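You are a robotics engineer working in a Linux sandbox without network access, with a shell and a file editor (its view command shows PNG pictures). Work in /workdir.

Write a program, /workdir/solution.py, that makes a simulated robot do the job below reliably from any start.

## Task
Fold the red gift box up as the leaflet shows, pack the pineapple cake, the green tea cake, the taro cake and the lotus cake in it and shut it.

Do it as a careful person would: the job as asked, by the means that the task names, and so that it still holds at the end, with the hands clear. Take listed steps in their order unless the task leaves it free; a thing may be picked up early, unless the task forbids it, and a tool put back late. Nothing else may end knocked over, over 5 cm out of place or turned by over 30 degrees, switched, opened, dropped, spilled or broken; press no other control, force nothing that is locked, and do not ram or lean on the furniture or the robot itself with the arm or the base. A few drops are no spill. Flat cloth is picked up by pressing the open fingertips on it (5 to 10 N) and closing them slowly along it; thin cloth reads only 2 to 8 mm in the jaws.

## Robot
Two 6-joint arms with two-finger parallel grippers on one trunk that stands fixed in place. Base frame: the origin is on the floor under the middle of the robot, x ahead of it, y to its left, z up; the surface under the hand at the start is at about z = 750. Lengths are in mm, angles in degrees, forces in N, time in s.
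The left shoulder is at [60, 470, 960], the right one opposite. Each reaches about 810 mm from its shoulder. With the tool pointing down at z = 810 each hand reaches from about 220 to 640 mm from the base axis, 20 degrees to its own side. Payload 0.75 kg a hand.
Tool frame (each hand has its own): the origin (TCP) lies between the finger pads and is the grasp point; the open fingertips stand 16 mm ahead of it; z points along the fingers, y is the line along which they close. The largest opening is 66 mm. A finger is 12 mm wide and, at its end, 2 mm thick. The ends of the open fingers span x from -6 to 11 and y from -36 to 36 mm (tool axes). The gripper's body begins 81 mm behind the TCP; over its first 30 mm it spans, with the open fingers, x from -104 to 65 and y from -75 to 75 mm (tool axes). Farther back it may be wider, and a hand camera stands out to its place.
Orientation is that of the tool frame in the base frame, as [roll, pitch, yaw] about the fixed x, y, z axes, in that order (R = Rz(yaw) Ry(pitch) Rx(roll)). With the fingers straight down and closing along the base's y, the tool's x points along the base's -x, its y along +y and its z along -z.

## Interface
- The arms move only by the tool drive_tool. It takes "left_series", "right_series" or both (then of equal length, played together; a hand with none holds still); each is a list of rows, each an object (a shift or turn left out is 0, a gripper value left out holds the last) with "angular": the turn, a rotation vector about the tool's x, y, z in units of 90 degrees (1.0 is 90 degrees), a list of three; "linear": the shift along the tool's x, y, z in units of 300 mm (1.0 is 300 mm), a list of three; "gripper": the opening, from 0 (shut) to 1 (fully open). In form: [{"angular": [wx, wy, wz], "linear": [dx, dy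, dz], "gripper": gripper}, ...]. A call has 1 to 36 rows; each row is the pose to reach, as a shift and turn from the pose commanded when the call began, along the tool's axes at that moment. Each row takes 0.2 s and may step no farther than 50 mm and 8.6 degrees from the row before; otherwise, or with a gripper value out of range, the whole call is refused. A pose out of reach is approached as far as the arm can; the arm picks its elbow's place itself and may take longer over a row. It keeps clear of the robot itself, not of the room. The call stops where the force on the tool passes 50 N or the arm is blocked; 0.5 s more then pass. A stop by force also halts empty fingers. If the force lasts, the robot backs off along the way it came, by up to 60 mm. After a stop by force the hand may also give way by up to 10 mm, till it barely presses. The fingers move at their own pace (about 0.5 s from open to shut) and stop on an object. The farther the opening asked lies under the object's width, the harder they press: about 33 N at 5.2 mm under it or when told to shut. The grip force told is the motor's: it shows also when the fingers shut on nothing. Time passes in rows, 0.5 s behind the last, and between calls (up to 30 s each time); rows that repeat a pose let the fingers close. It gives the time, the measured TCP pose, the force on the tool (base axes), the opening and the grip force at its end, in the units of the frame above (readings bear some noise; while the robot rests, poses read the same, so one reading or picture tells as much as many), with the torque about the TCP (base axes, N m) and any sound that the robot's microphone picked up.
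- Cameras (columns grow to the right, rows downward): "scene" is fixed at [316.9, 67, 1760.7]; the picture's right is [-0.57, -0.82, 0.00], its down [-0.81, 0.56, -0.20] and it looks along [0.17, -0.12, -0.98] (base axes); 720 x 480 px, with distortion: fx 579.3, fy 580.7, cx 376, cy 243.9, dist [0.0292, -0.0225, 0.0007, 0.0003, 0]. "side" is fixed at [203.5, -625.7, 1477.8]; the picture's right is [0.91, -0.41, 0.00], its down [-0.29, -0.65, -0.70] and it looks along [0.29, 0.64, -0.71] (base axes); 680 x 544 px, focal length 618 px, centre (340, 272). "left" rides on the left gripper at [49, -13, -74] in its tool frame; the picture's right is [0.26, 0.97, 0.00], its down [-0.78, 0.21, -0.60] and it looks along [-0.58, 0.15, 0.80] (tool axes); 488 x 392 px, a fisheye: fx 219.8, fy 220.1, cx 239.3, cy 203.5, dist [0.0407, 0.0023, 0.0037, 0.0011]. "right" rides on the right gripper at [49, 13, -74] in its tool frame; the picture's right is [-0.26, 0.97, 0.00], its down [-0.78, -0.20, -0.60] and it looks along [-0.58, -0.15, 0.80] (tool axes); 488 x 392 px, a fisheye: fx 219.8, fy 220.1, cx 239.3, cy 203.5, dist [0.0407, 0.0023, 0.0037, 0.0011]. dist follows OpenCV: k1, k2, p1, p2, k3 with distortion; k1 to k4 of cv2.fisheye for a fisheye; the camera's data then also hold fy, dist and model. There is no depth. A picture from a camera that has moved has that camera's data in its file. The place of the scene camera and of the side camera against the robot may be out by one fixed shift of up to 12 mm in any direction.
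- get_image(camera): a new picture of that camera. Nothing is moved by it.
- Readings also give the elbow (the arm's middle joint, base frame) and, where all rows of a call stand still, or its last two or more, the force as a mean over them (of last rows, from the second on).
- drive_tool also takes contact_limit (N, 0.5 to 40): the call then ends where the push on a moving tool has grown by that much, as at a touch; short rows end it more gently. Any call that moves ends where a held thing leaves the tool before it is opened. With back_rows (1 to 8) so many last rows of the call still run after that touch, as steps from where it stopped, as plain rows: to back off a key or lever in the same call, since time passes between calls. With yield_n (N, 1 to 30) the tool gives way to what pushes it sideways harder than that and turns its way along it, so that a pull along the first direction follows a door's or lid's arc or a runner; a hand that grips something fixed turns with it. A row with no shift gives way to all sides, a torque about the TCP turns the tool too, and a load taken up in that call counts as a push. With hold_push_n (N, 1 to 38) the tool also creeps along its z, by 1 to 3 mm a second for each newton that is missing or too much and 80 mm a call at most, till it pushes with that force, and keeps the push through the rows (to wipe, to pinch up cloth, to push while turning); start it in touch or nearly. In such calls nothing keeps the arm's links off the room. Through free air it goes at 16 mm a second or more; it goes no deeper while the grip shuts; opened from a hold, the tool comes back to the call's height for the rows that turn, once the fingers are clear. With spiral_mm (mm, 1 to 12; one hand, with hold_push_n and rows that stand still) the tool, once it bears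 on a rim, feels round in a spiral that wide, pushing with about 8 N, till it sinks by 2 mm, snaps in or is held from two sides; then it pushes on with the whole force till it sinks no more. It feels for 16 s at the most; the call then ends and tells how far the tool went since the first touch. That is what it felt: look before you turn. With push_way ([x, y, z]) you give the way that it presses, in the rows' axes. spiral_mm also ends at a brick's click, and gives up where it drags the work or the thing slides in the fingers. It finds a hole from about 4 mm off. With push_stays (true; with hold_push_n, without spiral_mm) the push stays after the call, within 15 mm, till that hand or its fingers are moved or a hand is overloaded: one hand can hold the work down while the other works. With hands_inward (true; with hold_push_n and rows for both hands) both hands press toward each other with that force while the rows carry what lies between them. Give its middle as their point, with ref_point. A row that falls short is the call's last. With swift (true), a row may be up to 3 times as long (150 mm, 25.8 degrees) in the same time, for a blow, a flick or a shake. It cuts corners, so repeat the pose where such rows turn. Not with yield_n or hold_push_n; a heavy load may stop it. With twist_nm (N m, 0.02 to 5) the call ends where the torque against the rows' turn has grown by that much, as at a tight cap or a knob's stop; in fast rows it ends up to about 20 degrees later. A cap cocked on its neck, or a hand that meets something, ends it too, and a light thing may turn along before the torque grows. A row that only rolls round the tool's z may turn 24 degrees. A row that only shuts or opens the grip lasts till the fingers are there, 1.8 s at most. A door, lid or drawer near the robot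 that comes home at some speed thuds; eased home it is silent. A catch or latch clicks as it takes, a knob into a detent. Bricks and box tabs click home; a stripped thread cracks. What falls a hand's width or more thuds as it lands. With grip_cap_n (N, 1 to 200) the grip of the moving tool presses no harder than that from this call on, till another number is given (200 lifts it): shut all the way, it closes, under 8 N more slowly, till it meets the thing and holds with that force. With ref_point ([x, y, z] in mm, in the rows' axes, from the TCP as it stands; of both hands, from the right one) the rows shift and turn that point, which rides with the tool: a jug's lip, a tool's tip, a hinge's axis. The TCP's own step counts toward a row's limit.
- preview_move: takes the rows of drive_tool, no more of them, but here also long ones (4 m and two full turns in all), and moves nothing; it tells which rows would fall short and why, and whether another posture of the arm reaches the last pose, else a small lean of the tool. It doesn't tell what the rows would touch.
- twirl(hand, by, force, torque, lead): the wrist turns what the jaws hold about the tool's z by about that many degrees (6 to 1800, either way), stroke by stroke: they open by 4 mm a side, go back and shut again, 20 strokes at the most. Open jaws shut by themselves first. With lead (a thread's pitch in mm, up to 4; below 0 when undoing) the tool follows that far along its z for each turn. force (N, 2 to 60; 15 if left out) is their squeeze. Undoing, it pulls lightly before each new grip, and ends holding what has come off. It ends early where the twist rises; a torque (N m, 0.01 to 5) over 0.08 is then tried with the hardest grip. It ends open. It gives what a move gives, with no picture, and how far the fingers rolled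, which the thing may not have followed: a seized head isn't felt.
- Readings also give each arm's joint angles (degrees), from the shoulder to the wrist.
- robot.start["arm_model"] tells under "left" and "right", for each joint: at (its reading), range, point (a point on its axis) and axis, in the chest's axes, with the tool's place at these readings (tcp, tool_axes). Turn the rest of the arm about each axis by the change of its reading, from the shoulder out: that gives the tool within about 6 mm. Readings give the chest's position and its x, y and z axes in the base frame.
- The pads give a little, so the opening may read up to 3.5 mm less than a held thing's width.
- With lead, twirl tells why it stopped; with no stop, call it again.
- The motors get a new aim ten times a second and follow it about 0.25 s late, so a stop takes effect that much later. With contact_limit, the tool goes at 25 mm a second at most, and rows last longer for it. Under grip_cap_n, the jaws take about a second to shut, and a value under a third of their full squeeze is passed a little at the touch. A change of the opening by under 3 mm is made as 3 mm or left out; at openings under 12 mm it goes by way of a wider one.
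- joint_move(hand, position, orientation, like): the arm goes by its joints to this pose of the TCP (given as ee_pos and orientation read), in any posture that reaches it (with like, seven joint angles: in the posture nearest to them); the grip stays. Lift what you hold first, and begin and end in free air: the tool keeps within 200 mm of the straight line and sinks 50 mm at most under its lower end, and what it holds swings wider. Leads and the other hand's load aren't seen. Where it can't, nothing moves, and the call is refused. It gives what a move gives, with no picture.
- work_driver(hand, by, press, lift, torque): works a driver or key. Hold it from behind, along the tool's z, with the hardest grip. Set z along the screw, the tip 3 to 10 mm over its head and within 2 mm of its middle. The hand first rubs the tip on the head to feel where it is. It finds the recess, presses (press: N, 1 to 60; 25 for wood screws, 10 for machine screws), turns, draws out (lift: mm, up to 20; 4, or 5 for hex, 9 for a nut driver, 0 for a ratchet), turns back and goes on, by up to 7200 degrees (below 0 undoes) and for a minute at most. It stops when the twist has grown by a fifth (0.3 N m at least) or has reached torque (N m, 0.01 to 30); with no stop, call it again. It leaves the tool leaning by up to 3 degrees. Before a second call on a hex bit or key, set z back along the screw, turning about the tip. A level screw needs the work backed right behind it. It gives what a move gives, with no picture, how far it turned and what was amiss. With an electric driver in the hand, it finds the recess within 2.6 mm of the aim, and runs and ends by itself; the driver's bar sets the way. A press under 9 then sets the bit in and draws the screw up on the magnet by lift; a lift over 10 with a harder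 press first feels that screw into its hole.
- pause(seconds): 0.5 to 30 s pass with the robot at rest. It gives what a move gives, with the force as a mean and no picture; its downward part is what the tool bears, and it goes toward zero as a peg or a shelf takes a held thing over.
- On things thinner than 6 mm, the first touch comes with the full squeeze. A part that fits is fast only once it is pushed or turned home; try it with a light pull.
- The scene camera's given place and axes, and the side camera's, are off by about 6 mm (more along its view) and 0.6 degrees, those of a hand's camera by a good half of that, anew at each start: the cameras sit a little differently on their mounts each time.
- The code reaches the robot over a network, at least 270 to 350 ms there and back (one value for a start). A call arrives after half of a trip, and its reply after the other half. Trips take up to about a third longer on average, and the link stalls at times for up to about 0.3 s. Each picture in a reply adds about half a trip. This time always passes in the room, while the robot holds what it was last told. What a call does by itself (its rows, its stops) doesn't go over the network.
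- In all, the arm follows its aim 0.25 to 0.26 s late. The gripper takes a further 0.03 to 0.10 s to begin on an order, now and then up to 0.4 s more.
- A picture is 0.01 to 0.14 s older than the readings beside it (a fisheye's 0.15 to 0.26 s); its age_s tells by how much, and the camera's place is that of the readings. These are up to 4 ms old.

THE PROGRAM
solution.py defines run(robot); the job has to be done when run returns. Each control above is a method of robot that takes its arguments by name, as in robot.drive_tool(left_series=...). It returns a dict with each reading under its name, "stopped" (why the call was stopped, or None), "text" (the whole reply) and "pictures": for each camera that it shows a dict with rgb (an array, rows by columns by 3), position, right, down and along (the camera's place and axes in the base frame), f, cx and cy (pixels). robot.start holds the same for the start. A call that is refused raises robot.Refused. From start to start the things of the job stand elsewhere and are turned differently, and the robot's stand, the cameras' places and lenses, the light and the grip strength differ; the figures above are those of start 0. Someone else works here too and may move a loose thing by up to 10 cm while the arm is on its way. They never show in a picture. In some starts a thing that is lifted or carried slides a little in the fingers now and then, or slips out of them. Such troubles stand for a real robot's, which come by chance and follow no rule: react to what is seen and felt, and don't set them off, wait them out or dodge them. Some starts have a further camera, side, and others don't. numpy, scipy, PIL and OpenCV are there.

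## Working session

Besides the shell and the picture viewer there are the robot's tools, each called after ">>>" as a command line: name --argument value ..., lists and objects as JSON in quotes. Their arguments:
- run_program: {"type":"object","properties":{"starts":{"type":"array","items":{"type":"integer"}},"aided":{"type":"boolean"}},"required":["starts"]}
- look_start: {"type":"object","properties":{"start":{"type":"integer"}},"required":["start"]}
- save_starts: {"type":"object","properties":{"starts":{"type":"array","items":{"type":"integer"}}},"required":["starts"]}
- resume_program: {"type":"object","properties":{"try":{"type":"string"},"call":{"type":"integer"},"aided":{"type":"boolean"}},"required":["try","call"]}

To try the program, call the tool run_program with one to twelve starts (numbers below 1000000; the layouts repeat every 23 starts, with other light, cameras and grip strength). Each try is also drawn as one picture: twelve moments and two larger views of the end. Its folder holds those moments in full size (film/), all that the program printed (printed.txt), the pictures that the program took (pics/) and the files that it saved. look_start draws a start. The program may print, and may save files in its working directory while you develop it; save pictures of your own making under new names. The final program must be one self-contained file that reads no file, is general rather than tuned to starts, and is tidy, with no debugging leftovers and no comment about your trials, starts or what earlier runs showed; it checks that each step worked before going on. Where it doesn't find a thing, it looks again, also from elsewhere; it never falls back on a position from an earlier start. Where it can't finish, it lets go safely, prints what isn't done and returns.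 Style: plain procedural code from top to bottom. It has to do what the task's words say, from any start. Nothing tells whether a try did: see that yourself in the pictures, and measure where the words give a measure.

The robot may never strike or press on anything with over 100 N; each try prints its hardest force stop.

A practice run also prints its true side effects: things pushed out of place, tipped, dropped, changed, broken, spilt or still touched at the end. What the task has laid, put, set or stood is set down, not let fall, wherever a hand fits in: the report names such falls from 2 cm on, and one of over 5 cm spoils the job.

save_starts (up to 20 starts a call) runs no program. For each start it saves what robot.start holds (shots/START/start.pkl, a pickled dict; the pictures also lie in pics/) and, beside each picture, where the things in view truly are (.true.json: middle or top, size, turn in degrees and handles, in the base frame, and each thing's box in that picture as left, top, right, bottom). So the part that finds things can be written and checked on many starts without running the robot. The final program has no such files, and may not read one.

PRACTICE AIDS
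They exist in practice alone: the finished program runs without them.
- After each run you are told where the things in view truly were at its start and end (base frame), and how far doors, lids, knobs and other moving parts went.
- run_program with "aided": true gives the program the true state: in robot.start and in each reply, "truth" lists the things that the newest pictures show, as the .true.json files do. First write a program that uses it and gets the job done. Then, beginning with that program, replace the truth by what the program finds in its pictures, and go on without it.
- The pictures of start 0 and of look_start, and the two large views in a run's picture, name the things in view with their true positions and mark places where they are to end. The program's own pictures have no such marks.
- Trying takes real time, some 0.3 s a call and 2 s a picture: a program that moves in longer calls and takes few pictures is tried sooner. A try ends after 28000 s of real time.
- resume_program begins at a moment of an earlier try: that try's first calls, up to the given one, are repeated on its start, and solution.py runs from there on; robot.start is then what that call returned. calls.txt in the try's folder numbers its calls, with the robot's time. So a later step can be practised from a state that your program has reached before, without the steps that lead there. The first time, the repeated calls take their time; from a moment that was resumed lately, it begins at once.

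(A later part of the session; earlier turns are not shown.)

View /workdir/v/all_scene.png

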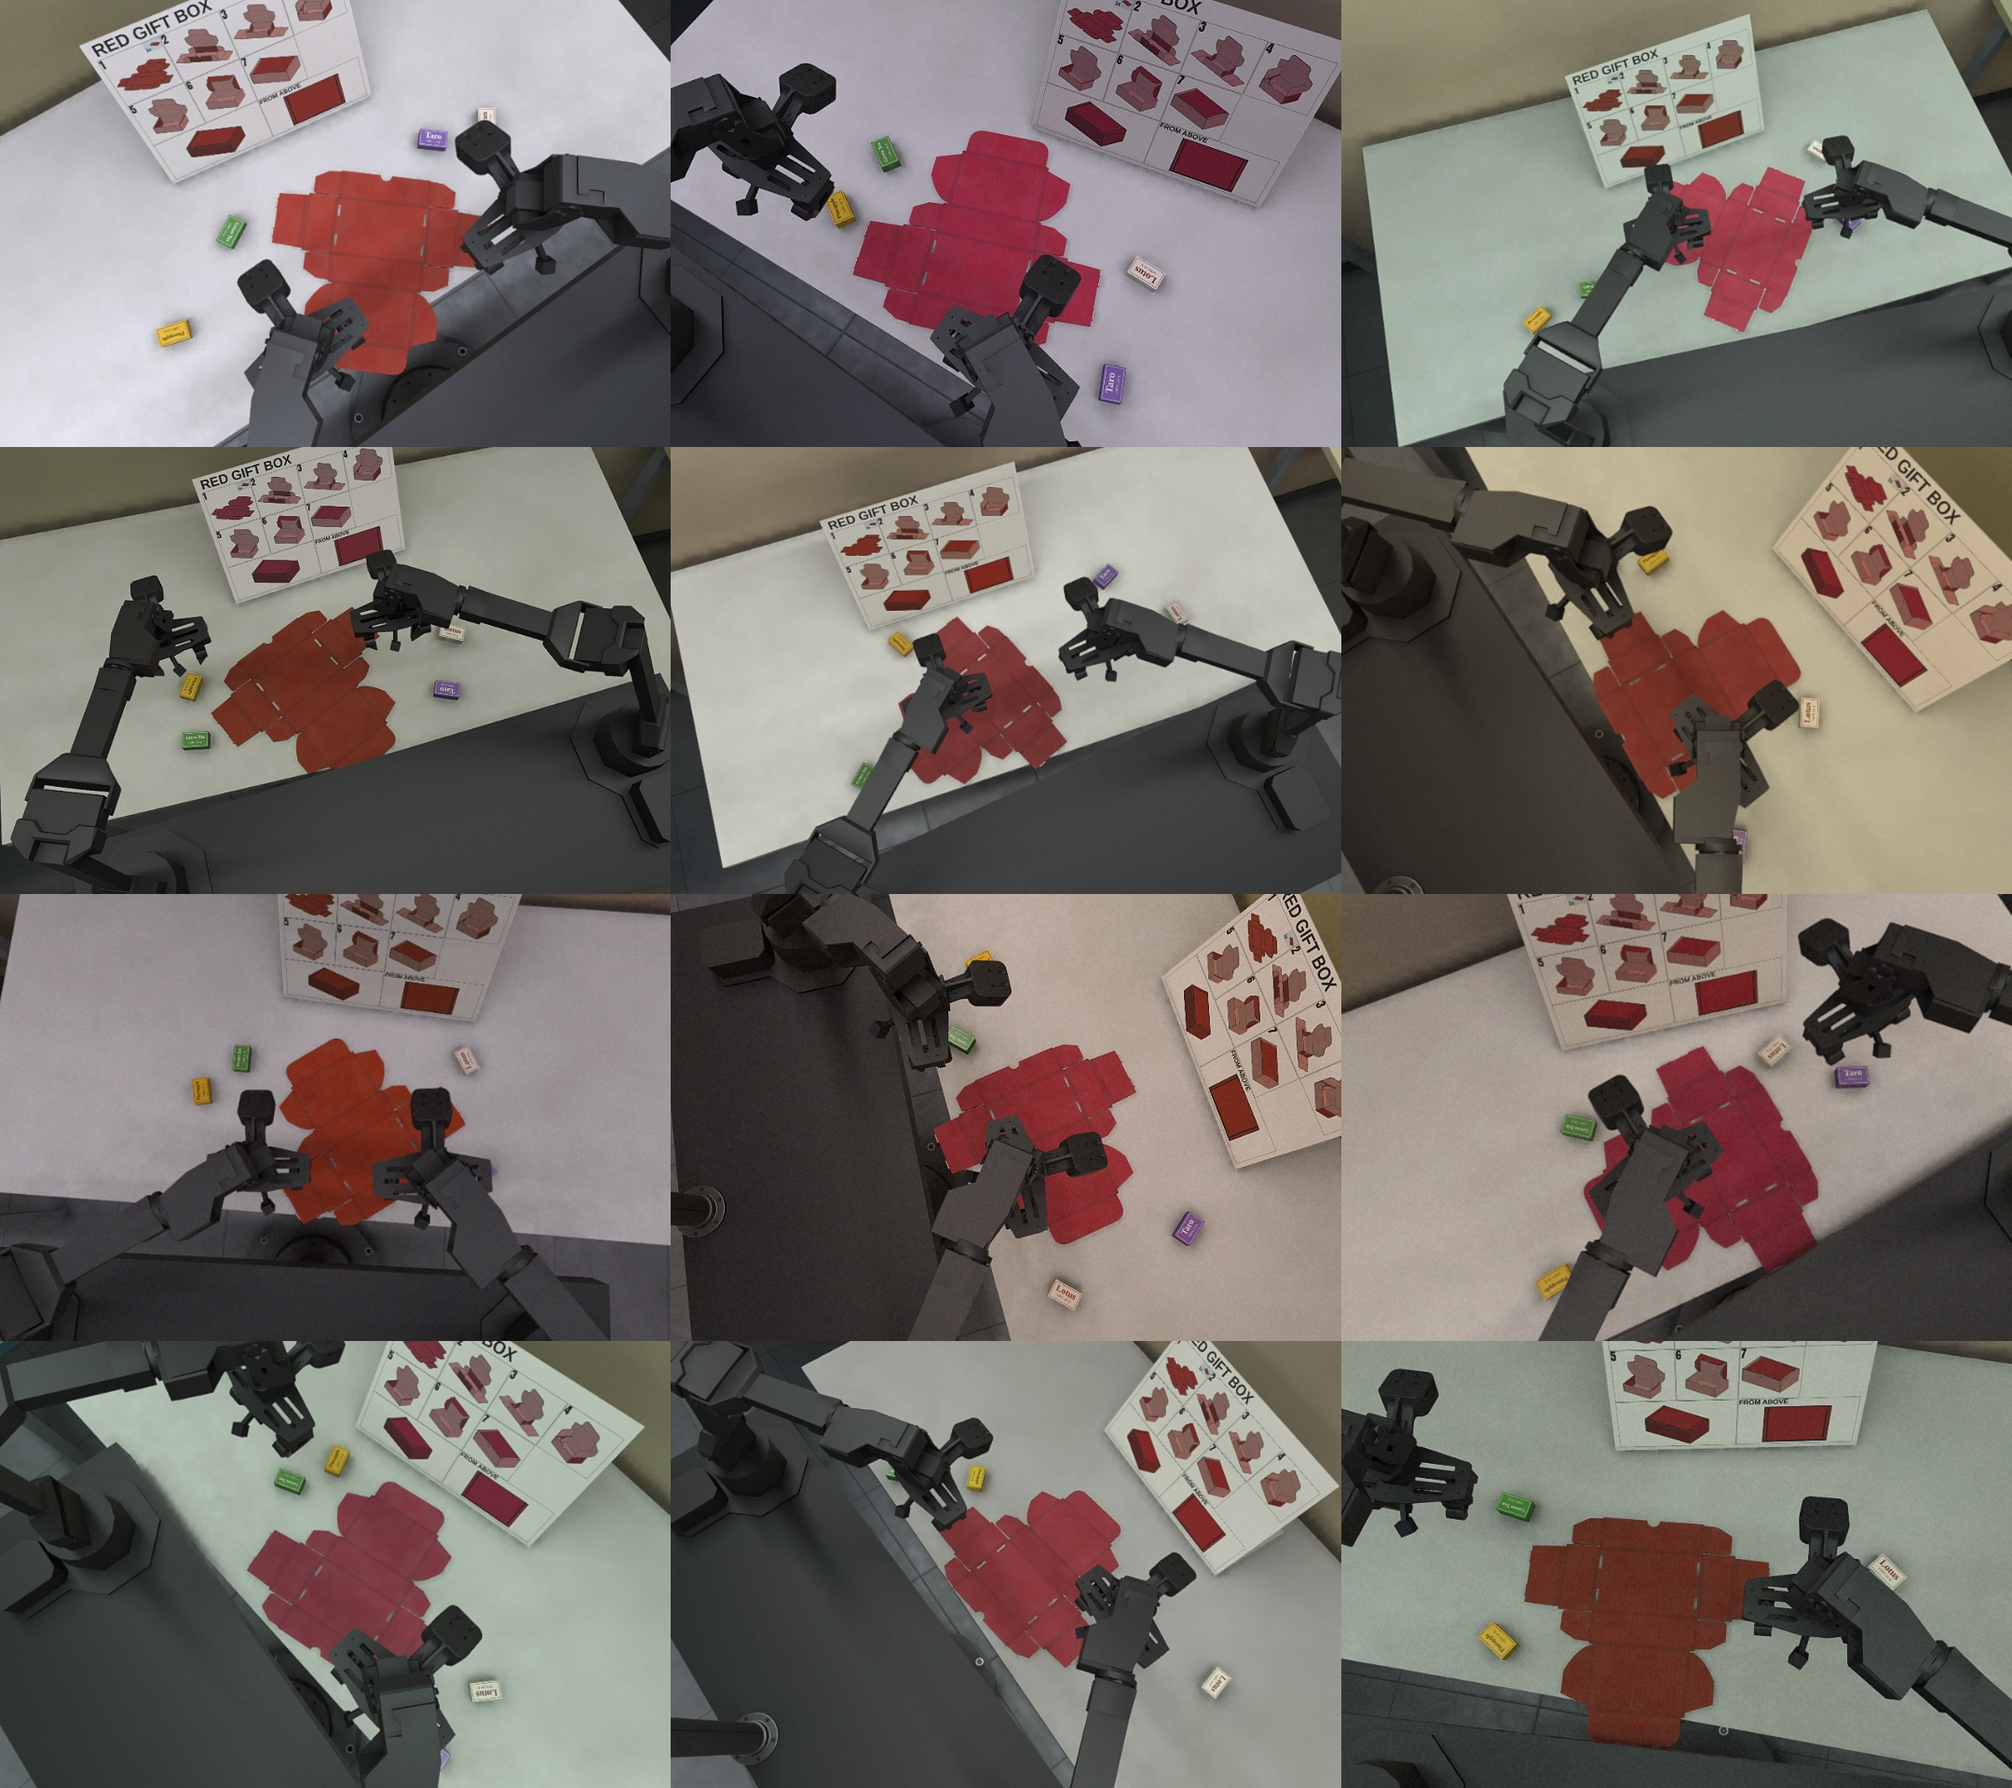

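View /workdir/v/leaf.png

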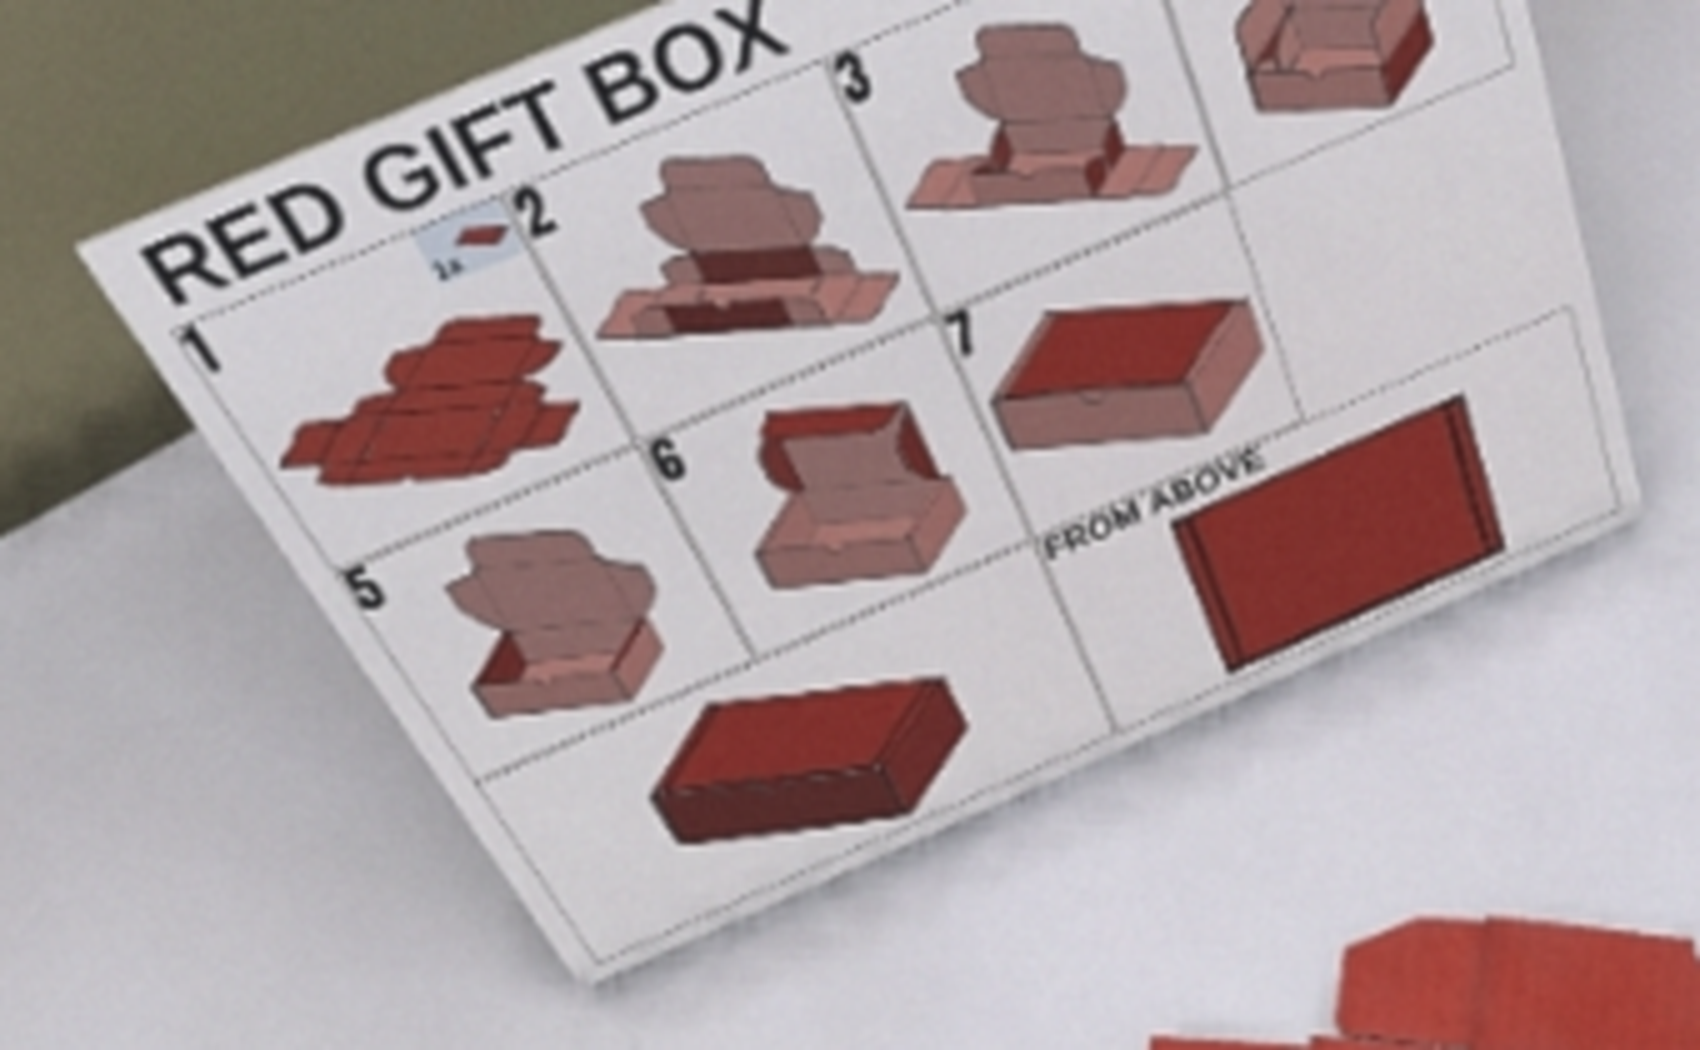

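View /workdir/v/blank.png

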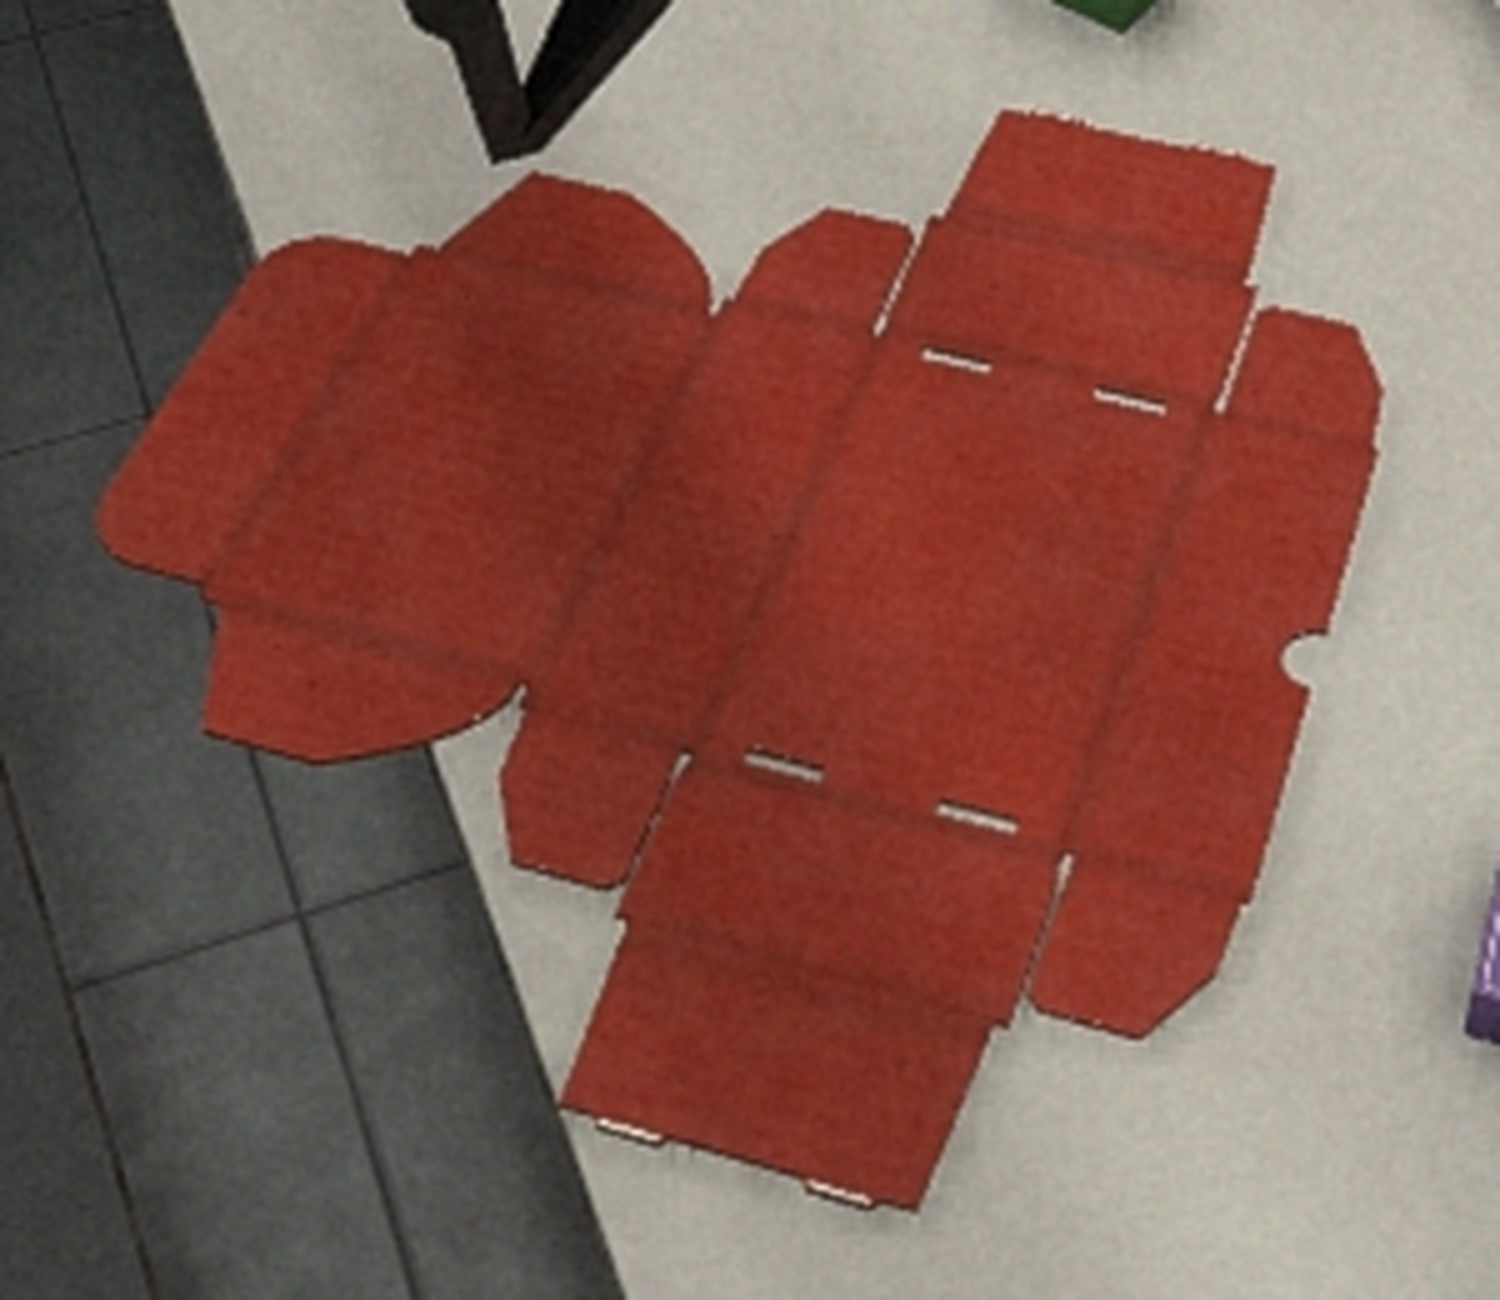

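>>> save_starts --starts '[12,13,14,15,16,17,18,19,20,21,22,23,24,25]'

```text
shots/12: start.pkl, pics/000_scene.true.json, pics/000_right.true.json, pics/000_left.true.json, pics/000_side.true.json
shots/13: start.pkl, pics/000_scene.true.json, pics/000_right.true.json, pics/000_left.true.json, pics/000_side.true.json
shots/14: start.pkl, pics/000_scene.true.json, pics/000_right.true.json, pics/000_left.true.json, pics/000_side.true.json
shots/15: start.pkl, pics/000_scene.true.json, pics/000_right.true.json, pics/000_left.true.json, pics/000_side.true.json
shots/16: start.pkl, pics/000_scene.true.json, pics/000_right.true.json, pics/000_left.true.json, pics/000_side.true.json
shots/17: start.pkl, pics/000_scene.true.json, pics/000_right.true.json, pics/000_left.true.json, pics/000_side.true.json
shots/18: start.pkl, pics/000_scene.true.json, pics/000_right.true.json, pics/000_left.true.json, pics/000_side.true.json
shots/19: start.pkl, pics/000_scene.true.json, pics/000_right.true.json, pics/000_left.true.json, pics/000_side.true.json
shots/20: start.pkl, pics/000_scene.true.json, pics/000_right.true.json, pics/000_left.true.json, pics/000_side.true.json
shots/21: start.pkl, pics/000_scene.true.json, pics/000_right.true.json, pics/000_left.true.json, pics/000_side.true.json
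shots/22: start.pkl, pics/000_scene.true.json, pics/000_right.true.json, pics/000_left.true.json, pics/000_side.true.json
shots/23: start.pkl, pics/000_scene.true.json, pics/000_right.true.json, pics/000_left.true.json, pics/000_side.true.json
shots/24: start.pkl, pics/000_scene.true.json, pics/000_right.true.json, pics/000_left.true.json, pics/000_side.true.json
shots/25: start.pkl, pics/000_scene.true.json, pics/000_right.true.json, pics/000_left.true.json, pics/000_side.true.json
```

```bash
cd /workdir; mkdir -p dev; cat > dev/common.py <<'E'
import pickle, json, numpy as np, cv2
def load(i):
    s=pickle.load(open(f'/workdir/shots/{i}/start.pkl','rb'))
    seen={}
    for c in ['scene','side','left','right']:
        try: t=json.load(open(f'/workdir/shots/{i}/pics/000_{c}.true.json'))
        except: continue
        for th in t['things']: seen[th['name']]=th
    return s,seen
def project(p,P):
    d=np.asarray(P,float)-np.asarray(p['position'])
    x,y,z=d@np.asarray(p['right']),d@np.asarray(p['down']),d@np.asarray(p['along'])
    fy=p.get('fy',p['f']); k=p.get('dist')
    if p.get('model')=='fisheye':
        r=np.hypot(x,y)+1e-9; t=np.arctan2(r,z); t2=t*t
        td=t*(1+k[0]*t2+k[1]*t2**2+k[2]*t2**3+k[3]*t2**4); a,b=x/r*td,y/r*td
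    else:
        a,b=x/z,y/z
        if k is not None:
            r2=a*a+b*b; g=1+k[0]*r2+k[1]*r2**2+k[4]*r2**3
            a,b=a*g+2*k[2]*a*b+k[3]*(r2+2*a*a), b*g+k[2]*(r2+2*b*b)+2*k[3]*a*b
    return np.stack([p['cx']+p['f']*a,p['cy']+fy*b],-1)
E
cat > /tmp/c.py <<'E'
import sys; sys.path.insert(0,'/workdir/dev')
from common import *
acc={}
tiles=[]
for i in range(26):
    s,T=load(i)
    b=T['red gift box']; c=np.array(b['centre']); a=np.radians(b['yaw'])
    R=np.array([[np.cos(a),-np.sin(a),0],[np.sin(a),np.cos(a),0],[0,0,1]])
    p=s['pictures']['scene']
    print(i,b['centre'],b['yaw'],b['size'],list(s['pictures']),p['position'],round(p['f']),s['pictures']['left']['f'],s['pictures']['left']['rgb'].shape,[ (T[n]['centre'][:2],T[n]['size'][2],T[n]['tilt']) for n in T if 'cake' in n],[n for n in T if 'cake' not in n and 'gift' not in n])
    for n,t in T.items():
        if 'pivot' in t:
            acc.setdefault(n,[]).append(np.r_[(np.array(t['pivot'])-c)@R,(np.array(t['centre'])-c)@R, t['pivot'][2]-b['foot_top_z'][0]])
    X,Y=np.meshgrid(np.arange(900,100,-3.),np.arange(650,-650,-3.),indexing='ij')
    uv=project(p,np.stack([X,Y,0*X+c[2]],-1)).astype(np.float32)
    im=cv2.remap(p['rgb'],uv[...,0],uv[...,1],cv2.INTER_LINEAR)
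    for x in (200,300,400,600): cv2.line(im,(0,int((900-x)/3)),(1000,int((900-x)/3)),(0,255,255),1)
    cv2.putText(im,str(i),(5,20),0,0.7,(255,255,0),2)
    tiles.append(im)
for n,v in acc.items(): print(n,len(v),np.round(np.mean(v,0),1))
W=np.vstack([np.hstack(tiles[r*4:r*4+4]) for r in range(6)])
cv2.imwrite('v/top.png',W[...,::-1])
E
python3 /tmp/c.py; python3 -c "import matplotlib" ; python3 -c "import cv2,scipy,numpy;print(cv2.__version__,scipy.__version__,numpy.__version__)"; which gcc g++ cc; free -g
```

```text
0 [452.0, -95.0, 751.0] 48.0 [176.0, 108.0, 3.0] ['scene', 'right', 'left', 'side'] [ 316.9   67.  1760.7] 579 219.8 (392, 488, 3) [([509.0, 319.0], 22.0, 0), ([607.0, 136.0], 22.0, 0), ([537.0, -279.0], 22.0, 0), ([505.0, -383.0], 22.0, 0)] []
1 [420.0, 152.0, 755.0] -68.0 [176.0, 108.0, 3.0] ['scene', 'right', 'left', 'side'] [ 227.2  -58.7 1733.6] 657 219.8 (392, 488, 3) [([378.0, 407.0], 22.0, 0), ([504.0, 407.0], 22.0, 0), ([389.0, -126.0], 22.0, 0), ([570.0, -81.0], 22.0, 0)] []
2 [396.0, 18.0, 743.0] -35.0 [176.0, 108.0, 3.0] ['scene', 'right', 'left', 'side'] [ -11.5  262.6 2105. ] 664 219.8 (392, 488, 3) [([324.0, 535.0], 22.0, 0), ([367.0, 406.0], 22.0, 0), ([414.0, -206.0], 22.0, 0), ([595.0, -188.0], 22.0, 0)] []
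3 [425.0, 109.0, 748.0] 113.0 [176.0, 108.0, 3.0] ['scene', 'right', 'left', 'side'] [ -75.7  150.2 2024.8] 664 219.8 (392, 488, 3) [([457.0, 338.0], 22.0, 0), ([337.0, 352.0], 22.0, 0), ([291.0, -192.0], 22.0, 0), ([413.0, -248.0], 22.0, 0)] []
4 [414.0, -7.0, 755.0] 16.0 [176.0, 108.0, 3.0] ['scene', 'right', 'left', 'side'] [  68.5   86.7 2170.1] 664 219.8 (392, 488, 3) [([604.0, 150.0], 22.0, 0), ([350.0, 337.0], 22.0, 0), ([561.0, -367.0], 22.0, 0), ([405.0, -479.0], 22.0, 0)] []
5 [327.0, 13.0, 754.0] -96.0 [176.0, 108.0, 3.0] ['scene', 'right', 'left', 'side'] [ 287.3 -104.8 1741.8] 556 219.8 (392, 488, 3) [([473.0, 276.0], 22.0, 0), ([386.0, 324.0], 22.0, 0), ([287.0, -253.0], 22.0, 0), ([537.0, -143.0], 22.0, 0)] []
6 [400.0, -163.0, 755.0] -56.0 [176.0, 108.0, 3.0] ['scene', 'right', 'left', 'side'] [ 333.5 -126.7 1736.8] 491 219.8 (392, 488, 3) [([513.0, 206.0], 22.0, 0), ([588.0, 127.0], 22.0, 0), ([369.0, -386.0], 22.0, 0), ([606.0, -351.0], 22.0, 0)] []
7 [411.0, 58.0, 753.0] -169.0 [176.0, 108.0, 3.0] ['scene', 'right', 'left', 'side'] [ 326.4 -194.6 1773.8] 563 219.8 (392, 488, 3) [([373.0, 391.0], 22.0, 0), ([296.0, 235.0], 22.0, 0), ([631.0, -230.0], 22.0, 0), ([378.0, -290.0], 22.0, 0)] []
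8 [376.0, -95.0, 750.0] -3.0 [176.0, 108.0, 3.0] ['scene', 'right', 'left', 'side'] [ 234.4   68.8 1713.8] 607 219.8 (392, 488, 3) [([340.0, 262.0], 22.0, 0), ([547.0, 113.0], 22.0, 0), ([385.0, -346.0], 22.0, 0), ([495.0, -254.0], 22.0, 0)] []
9 [341.0, 117.0, 742.0] -70.0 [176.0, 108.0, 3.0] ['scene', 'right', 'left', 'side'] [ 279.3   12.4 1720.8] 548 219.8 (392, 488, 3) [([498.0, 358.0], 22.0, 0), ([398.0, 380.0], 22.0, 0), ([307.0, -188.0], 22.0, 0), ([450.0, -161.0], 22.0, 0)] []
10 [355.0, -42.0, 751.0] -85.0 [176.0, 108.0, 3.0] ['scene', 'right', 'left', 'side'] [ 154.4 -290.9 1831.8] 563 219.8 (392, 488, 3) [([434.0, 206.0], 22.0, 0), ([305.0, 324.0], 22.0, 0), ([466.0, -296.0], 22.0, 0), ([537.0, -450.0], 22.0, 0)] []
11 [436.0, 163.0, 747.0] 92.0 [176.0, 108.0, 3.0] ['scene', 'right', 'left', 'side'] [ 215.5   59.7 1749.5] 662 219.8 (392, 488, 3) [([311.0, 386.0], 22.0, 0), ([538.0, 401.0], 22.0, 0), ([335.0, -302.0], 22.0, 0), ([493.0, -225.0], 22.0, 0)] []
12 [402.0, 71.0, 747.0] -165.0 [176.0, 108.0, 3.0] ['scene', 'right', 'left', 'side'] [ 103.3  -68.3 1764. ] 477 219.8 (392, 488, 3) [([416.0, 259.0], 22.0, 0), ([322.0, 255.0], 22.0, 0), ([494.0, -397.0], 22.0, 0), ([283.0, -105.0], 22.0, 0)] []
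13 [399.0, -41.0, 743.0] 28.0 [176.0, 108.0, 3.0] ['scene', 'right', 'left', 'side'] [ 179.9 -156.  1763.3] 543 219.8 (392, 488, 3) [([561.0, 215.0], 22.0, 0), ([367.0, 319.0], 22.0, 0), ([366.0, -259.0], 22.0, 0), ([503.0, -405.0], 22.0, 0)] []
14 [379.0, -52.0, 752.0] -49.0 [176.0, 108.0, 3.0] ['scene', 'right', 'left', 'side'] [ 120.2 -379.9 2130.9] 664 219.8 (392, 488, 3) [([355.0, 192.0], 22.0, 0), ([555.0, 318.0], 22.0, 0), ([440.0, -352.0], 22.0, 0), ([358.0, -408.0], 22.0, 0)] []
15 [284.0, -51.0, 746.0] -125.0 [176.0, 108.0, 3.0] ['scene', 'right', 'left', 'side'] [ 183.4  -39.8 1807. ] 489 219.8 (392, 488, 3) [([546.0, 19.0], 22.0, 0), ([319.0, 355.0], 22.0, 0), ([531.0, -360.0], 22.0, 0), ([359.0, -400.0], 22.0, 0)] []
16 [389.0, 74.0, 755.0] -69.0 [176.0, 108.0, 3.0] ['scene', 'right', 'left', 'side'] [ 170.3 -280.3 1867.6] 664 219.8 (392, 488, 3) [([522.0, 362.0], 22.0, 0), ([572.0, 295.0], 22.0, 0), ([611.0, -94.0], 22.0, 0), ([655.0, -180.0], 22.0, 0)] []
17 [398.0, -68.0, 746.0] -11.0 [176.0, 108.0, 3.0] ['scene', 'right', 'left', 'side'] [ 587.6   14.9 1765.7] 596 219.8 (392, 488, 3) [([503.0, 246.0], 22.0, 0), ([463.0, 370.0], 22.0, 0), ([356.0, -219.0], 22.0, 0), ([415.0, -295.0], 22.0, 0)] []
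18 [437.0, -1.0, 752.0] 57.0 [176.0, 108.0, 3.0] ['scene', 'right', 'left', 'side'] [ 320.5  182.1 1767. ] 531 219.8 (392, 488, 3) [([522.0, 307.0], 22.0, 0), ([449.0, 216.0], 22.0, 0), ([458.0, -402.0], 22.0, 0), ([275.0, -227.0], 22.0, 0)] []
19 [295.0, -14.0, 749.0] -82.0 [176.0, 108.0, 3.0] ['scene', 'right', 'left', 'side'] [  90.4  -18.  1734.2] 525 219.8 (392, 488, 3) [([372.0, 193.0], 22.0, 0), ([584.0, 120.0], 22.0, 0), ([403.0, -350.0], 22.0, 0), ([423.0, -209.0], 22.0, 0)] []
20 [533.0, -2.0, 757.0] 87.0 [176.0, 108.0, 3.0] ['scene', 'right', 'left', 'side'] [ 548.7   32.1 1800.7] 417 219.8 (392, 488, 3) [([608.0, 274.0], 22.0, 0), ([451.0, 363.0], 22.0, 0), ([399.0, -216.0], 22.0, 0), ([672.0, -222.0], 22.0, 0)] []
21 [356.0, 37.0, 748.0] -89.0 [176.0, 108.0, 3.0] ['scene', 'right', 'left', 'side'] [ 178.  -222.9 1678.5] 509 219.8 (392, 488, 3) [([311.0, 292.0], 22.0, 0), ([508.0, 267.0], 22.0, 0), ([426.0, -216.0], 22.0, 0), ([440.0, -312.0], 22.0, 0)] []
22 [432.0, 128.0, 745.0] -70.0 [176.0, 108.0, 3.0] ['scene', 'right', 'left', 'side'] [ 228.2   23.9 1757.4] 662 219.8 (392, 488, 3) [([367.0, 468.0], 22.0, 0), ([472.0, 367.0], 22.0, 0), ([489.0, -266.0], 22.0, 0), ([620.0, -178.0], 22.0, 0)] []
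23 [452.0, -95.0, 751.0] 48.0 [176.0, 108.0, 3.0] ['scene', 'right', 'left', 'side'] [ 263.5   58.1 1750.5] 555 219.8 (392, 488, 3) [([509.0, 319.0], 22.0, 0), ([607.0, 136.0], 22.0, 0), ([537.0, -279.0], 22.0, 0), ([505.0, -383.0], 22.0, 0)] []
24 [420.0, 152.0, 755.0] -68.0 [176.0, 108.0, 3.0] ['scene', 'right', 'left', 'side'] [ 310.5  -35.7 1758.8] 605 219.8 (392, 488, 3) [([378.0, 407.0], 22.0, 0), ([504.0, 407.0], 22.0, 0), ([389.0, -126.0], 22.0, 0), ([570.0, -81.0], 22.0, 0)] []
25 [396.0, 18.0, 743.0] -35.0 [176.0, 108.0, 3.0] ['scene', 'right', 'left', 'side'] [  53.9   85.  1755.5] 664 219.8 (392, 488, 3) [([324.0, 535.0], 22.0, 0), ([367.0, 406.0], 22.0, 0), ([414.0, -206.0], 22.0, 0), ([595.0, -188.0], 22.0, 0)] []
red gift box right lid wing 12 [ 76.9 157.8   0.   96.  160.7   0.    1.4]
red gift box tuck flap 11 [2.000e-01 2.114e+02 0.000e+00 1.000e-01 2.347e+02 0.000e+00 1.500e+00]
red gift box lid 16 [1.000e-01 1.069e+02 0.000e+00 1.000e-01 1.595e+02 0.000e+00 1.600e+00]
red gift box right back ear 14 [ 84.9  81.5   0.  108.5  79.4   0.    1.4]
red gift box back wall 15 [ 0.  53.9  0.   0.  80.6  0.   1.5]
red gift box left lid wing 16 [-76.9 157.8   0.  -96.  160.7   0.    1.5]
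red gift box left back ear 18 [ -84.9   81.1    0.  -108.4   79.1    0.     1.5]
red gift box left wall top 21 [-141.4    0.2    0.  -144.9    0.2    0.     1.5]
red gift box left inner wall 21 [-1.481e+02  1.000e-01  0.000e+00 -1.742e+02  2.000e-01  0.000e+00
  1.500e+00]
red gift box left outer wall 21 [-8.83e+01  1.00e-01  0.00e+00 -1.15e+02  2.00e-01  0.00e+00  1.50e+00]
red gift box right front ear 18 [ 85.  -81.2   0.  108.4 -79.1   0.    1.4]
red gift box left front ear 14 [ -84.9  -81.     0.  -108.3  -79.     0.     1.5]
red gift box front wall 15 [ -0.  -54.    0.   -0.2 -80.2   0.    1.5]
red gift box right outer wall 16 [8.830e+01 1.000e-01 0.000e+00 1.151e+02 2.000e-01 0.000e+00 1.300e+00]
red gift box right wall top 16 [1.413e+02 1.000e-01 0.000e+00 1.450e+02 1.000e-01 0.000e+00 1.300e+00]
red gift box right inner wall 16 [1.481e+02 1.000e-01 0.000e+00 1.742e+02 2.000e-01 0.000e+00 1.300e+00]
4.12.0 1.16.1 2.3.5
               total        used        free      shared  buff/cache   available
Mem:               3           0           3           0           0           3
Swap:              0           0           0Traceback (most recent call last):
  File "<string>", line 1, in <module>
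    import matplotlib
ModuleNotFoundError: No module named 'matplotlib'
which: no gcc in (/usr/local/sbin:/usr/local/bin:/usr/sbin:/usr/bin:/sbin:/bin)
which: no g++ in (/usr/local/sbin:/usr/local/bin:/usr/sbin:/usr/bin:/sbin:/bin)
which: no cc in (/usr/local/sbin:/usr/local/bin:/usr/sbin:/usr/bin:/sbin:/bin)
```

View /workdir/v/top.png

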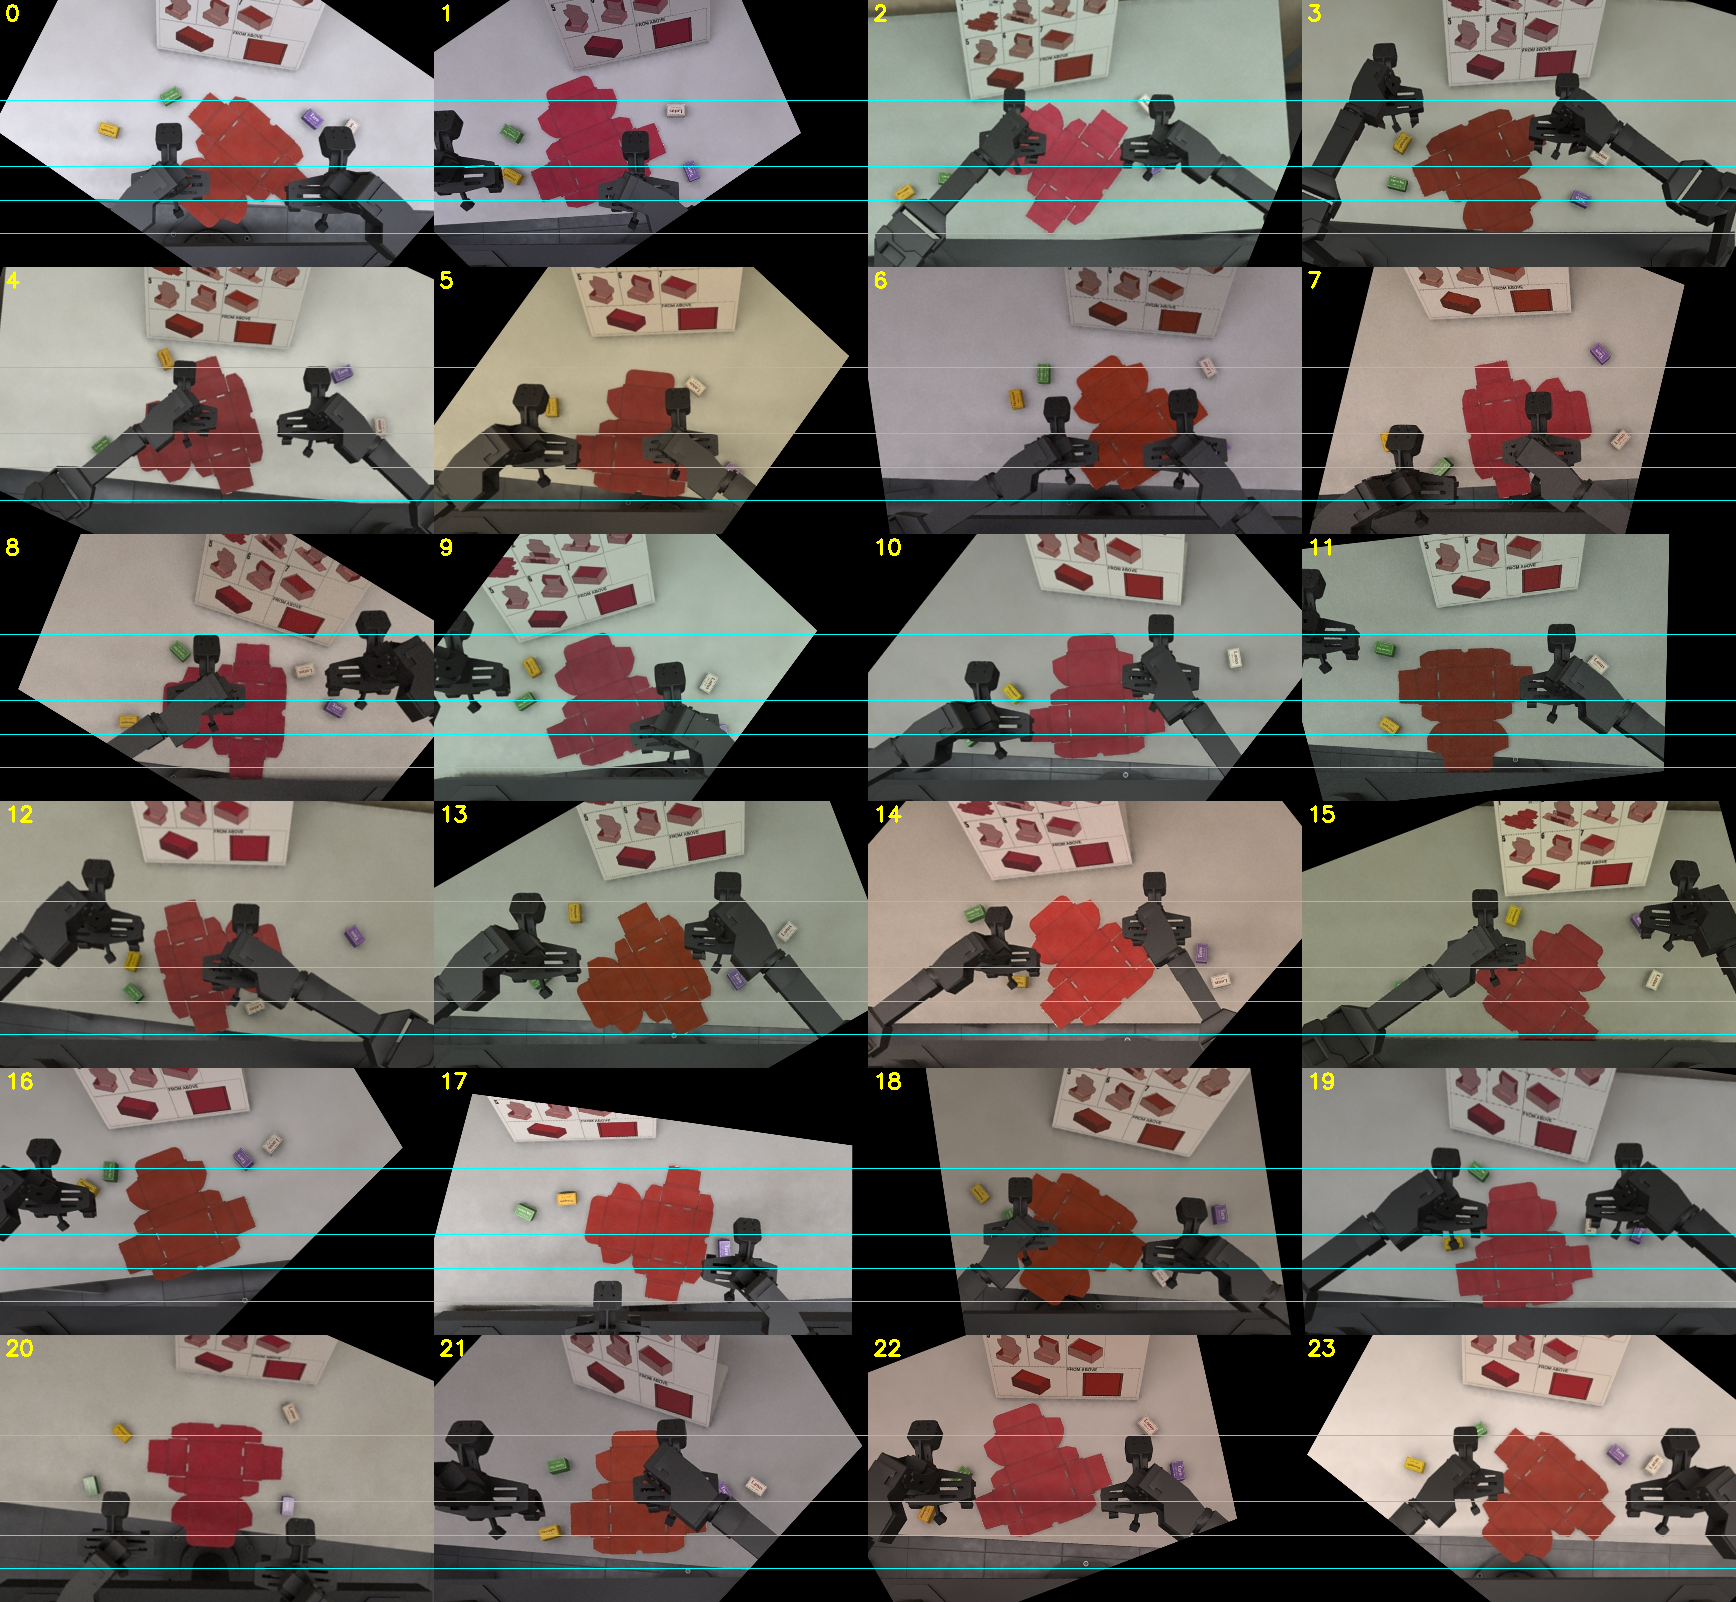

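```bash
cd /workdir
cat > solution.py <<'E'
import numpy as np, os, time, pickle
from scipy.spatial.transform import Rotation as Rot
def run(robot):
    print(os.getcwd())
    def show(r): print(r['text']); print([k for k in r], list(r.get('pictures',{})));print('=====')
    t=time.time()
    r=robot.drive_tool(left_series=[{'linear':[0,0,0.1],'gripper':0}],right_series=[{'linear':[0,0,0.0]}]); show(r); print(time.time()-t)
    r=robot.preview_move(left_series=[{'linear':[-2,0,0.1]}]); show(r)
    r=robot.preview_move(left_series=[{'linear':[0,0,0.0]}]); show(r)
    def R(z,x):
        z=np.array(z,float);z/=np.linalg.norm(z);x=np.array(x,float);x-=z*(x@z);x/=np.linalg.norm(x)
        return list(Rot.from_matrix(np.c_[x,np.cross(z,x),z]).as_euler('xyz',degrees=True))
    log=[]
    def snap():
        for c in ('left','right','side','scene'):
            r=robot.get_image(camera=c); log.append(r)
    r=robot.joint_move(hand='right',position=[330,-150,950],orientation=R([0,1,-0.6],[0,0,1])); show(r)
    r=robot.joint_move(hand='left',position=[330,0,880],orientation=R([0,0,-1],[-1,0,0])); show(r)
    snap(); show(log[-1])
    r=robot.joint_move(hand='left',position=[330,0,880],orientation=R([0,0,-1],[0,1,0])); show(r)
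    snap()
    r=robot.drive_tool(left_series=[{'gripper':1}]*3,right_series=[{'gripper':0}]*3); show(r)
    snap()
    r=robot.drive_tool(left_series=[{'gripper':0}]*3)
    r=robot.drive_tool(left_series=[{'linear':[0,0,0.05*i]} for i in range(1,10)],contact_limit=6); show(r)
    r=robot.pause(seconds=0.5); show(r)
    snap()
    r=robot.drive_tool(left_series=[{'linear':[0,0,-0.05*i]} for i in range(1,3)]); show(r)
    pickle.dump(log,open('log.pkl','wb'))
E
```

```text
(no output)
```

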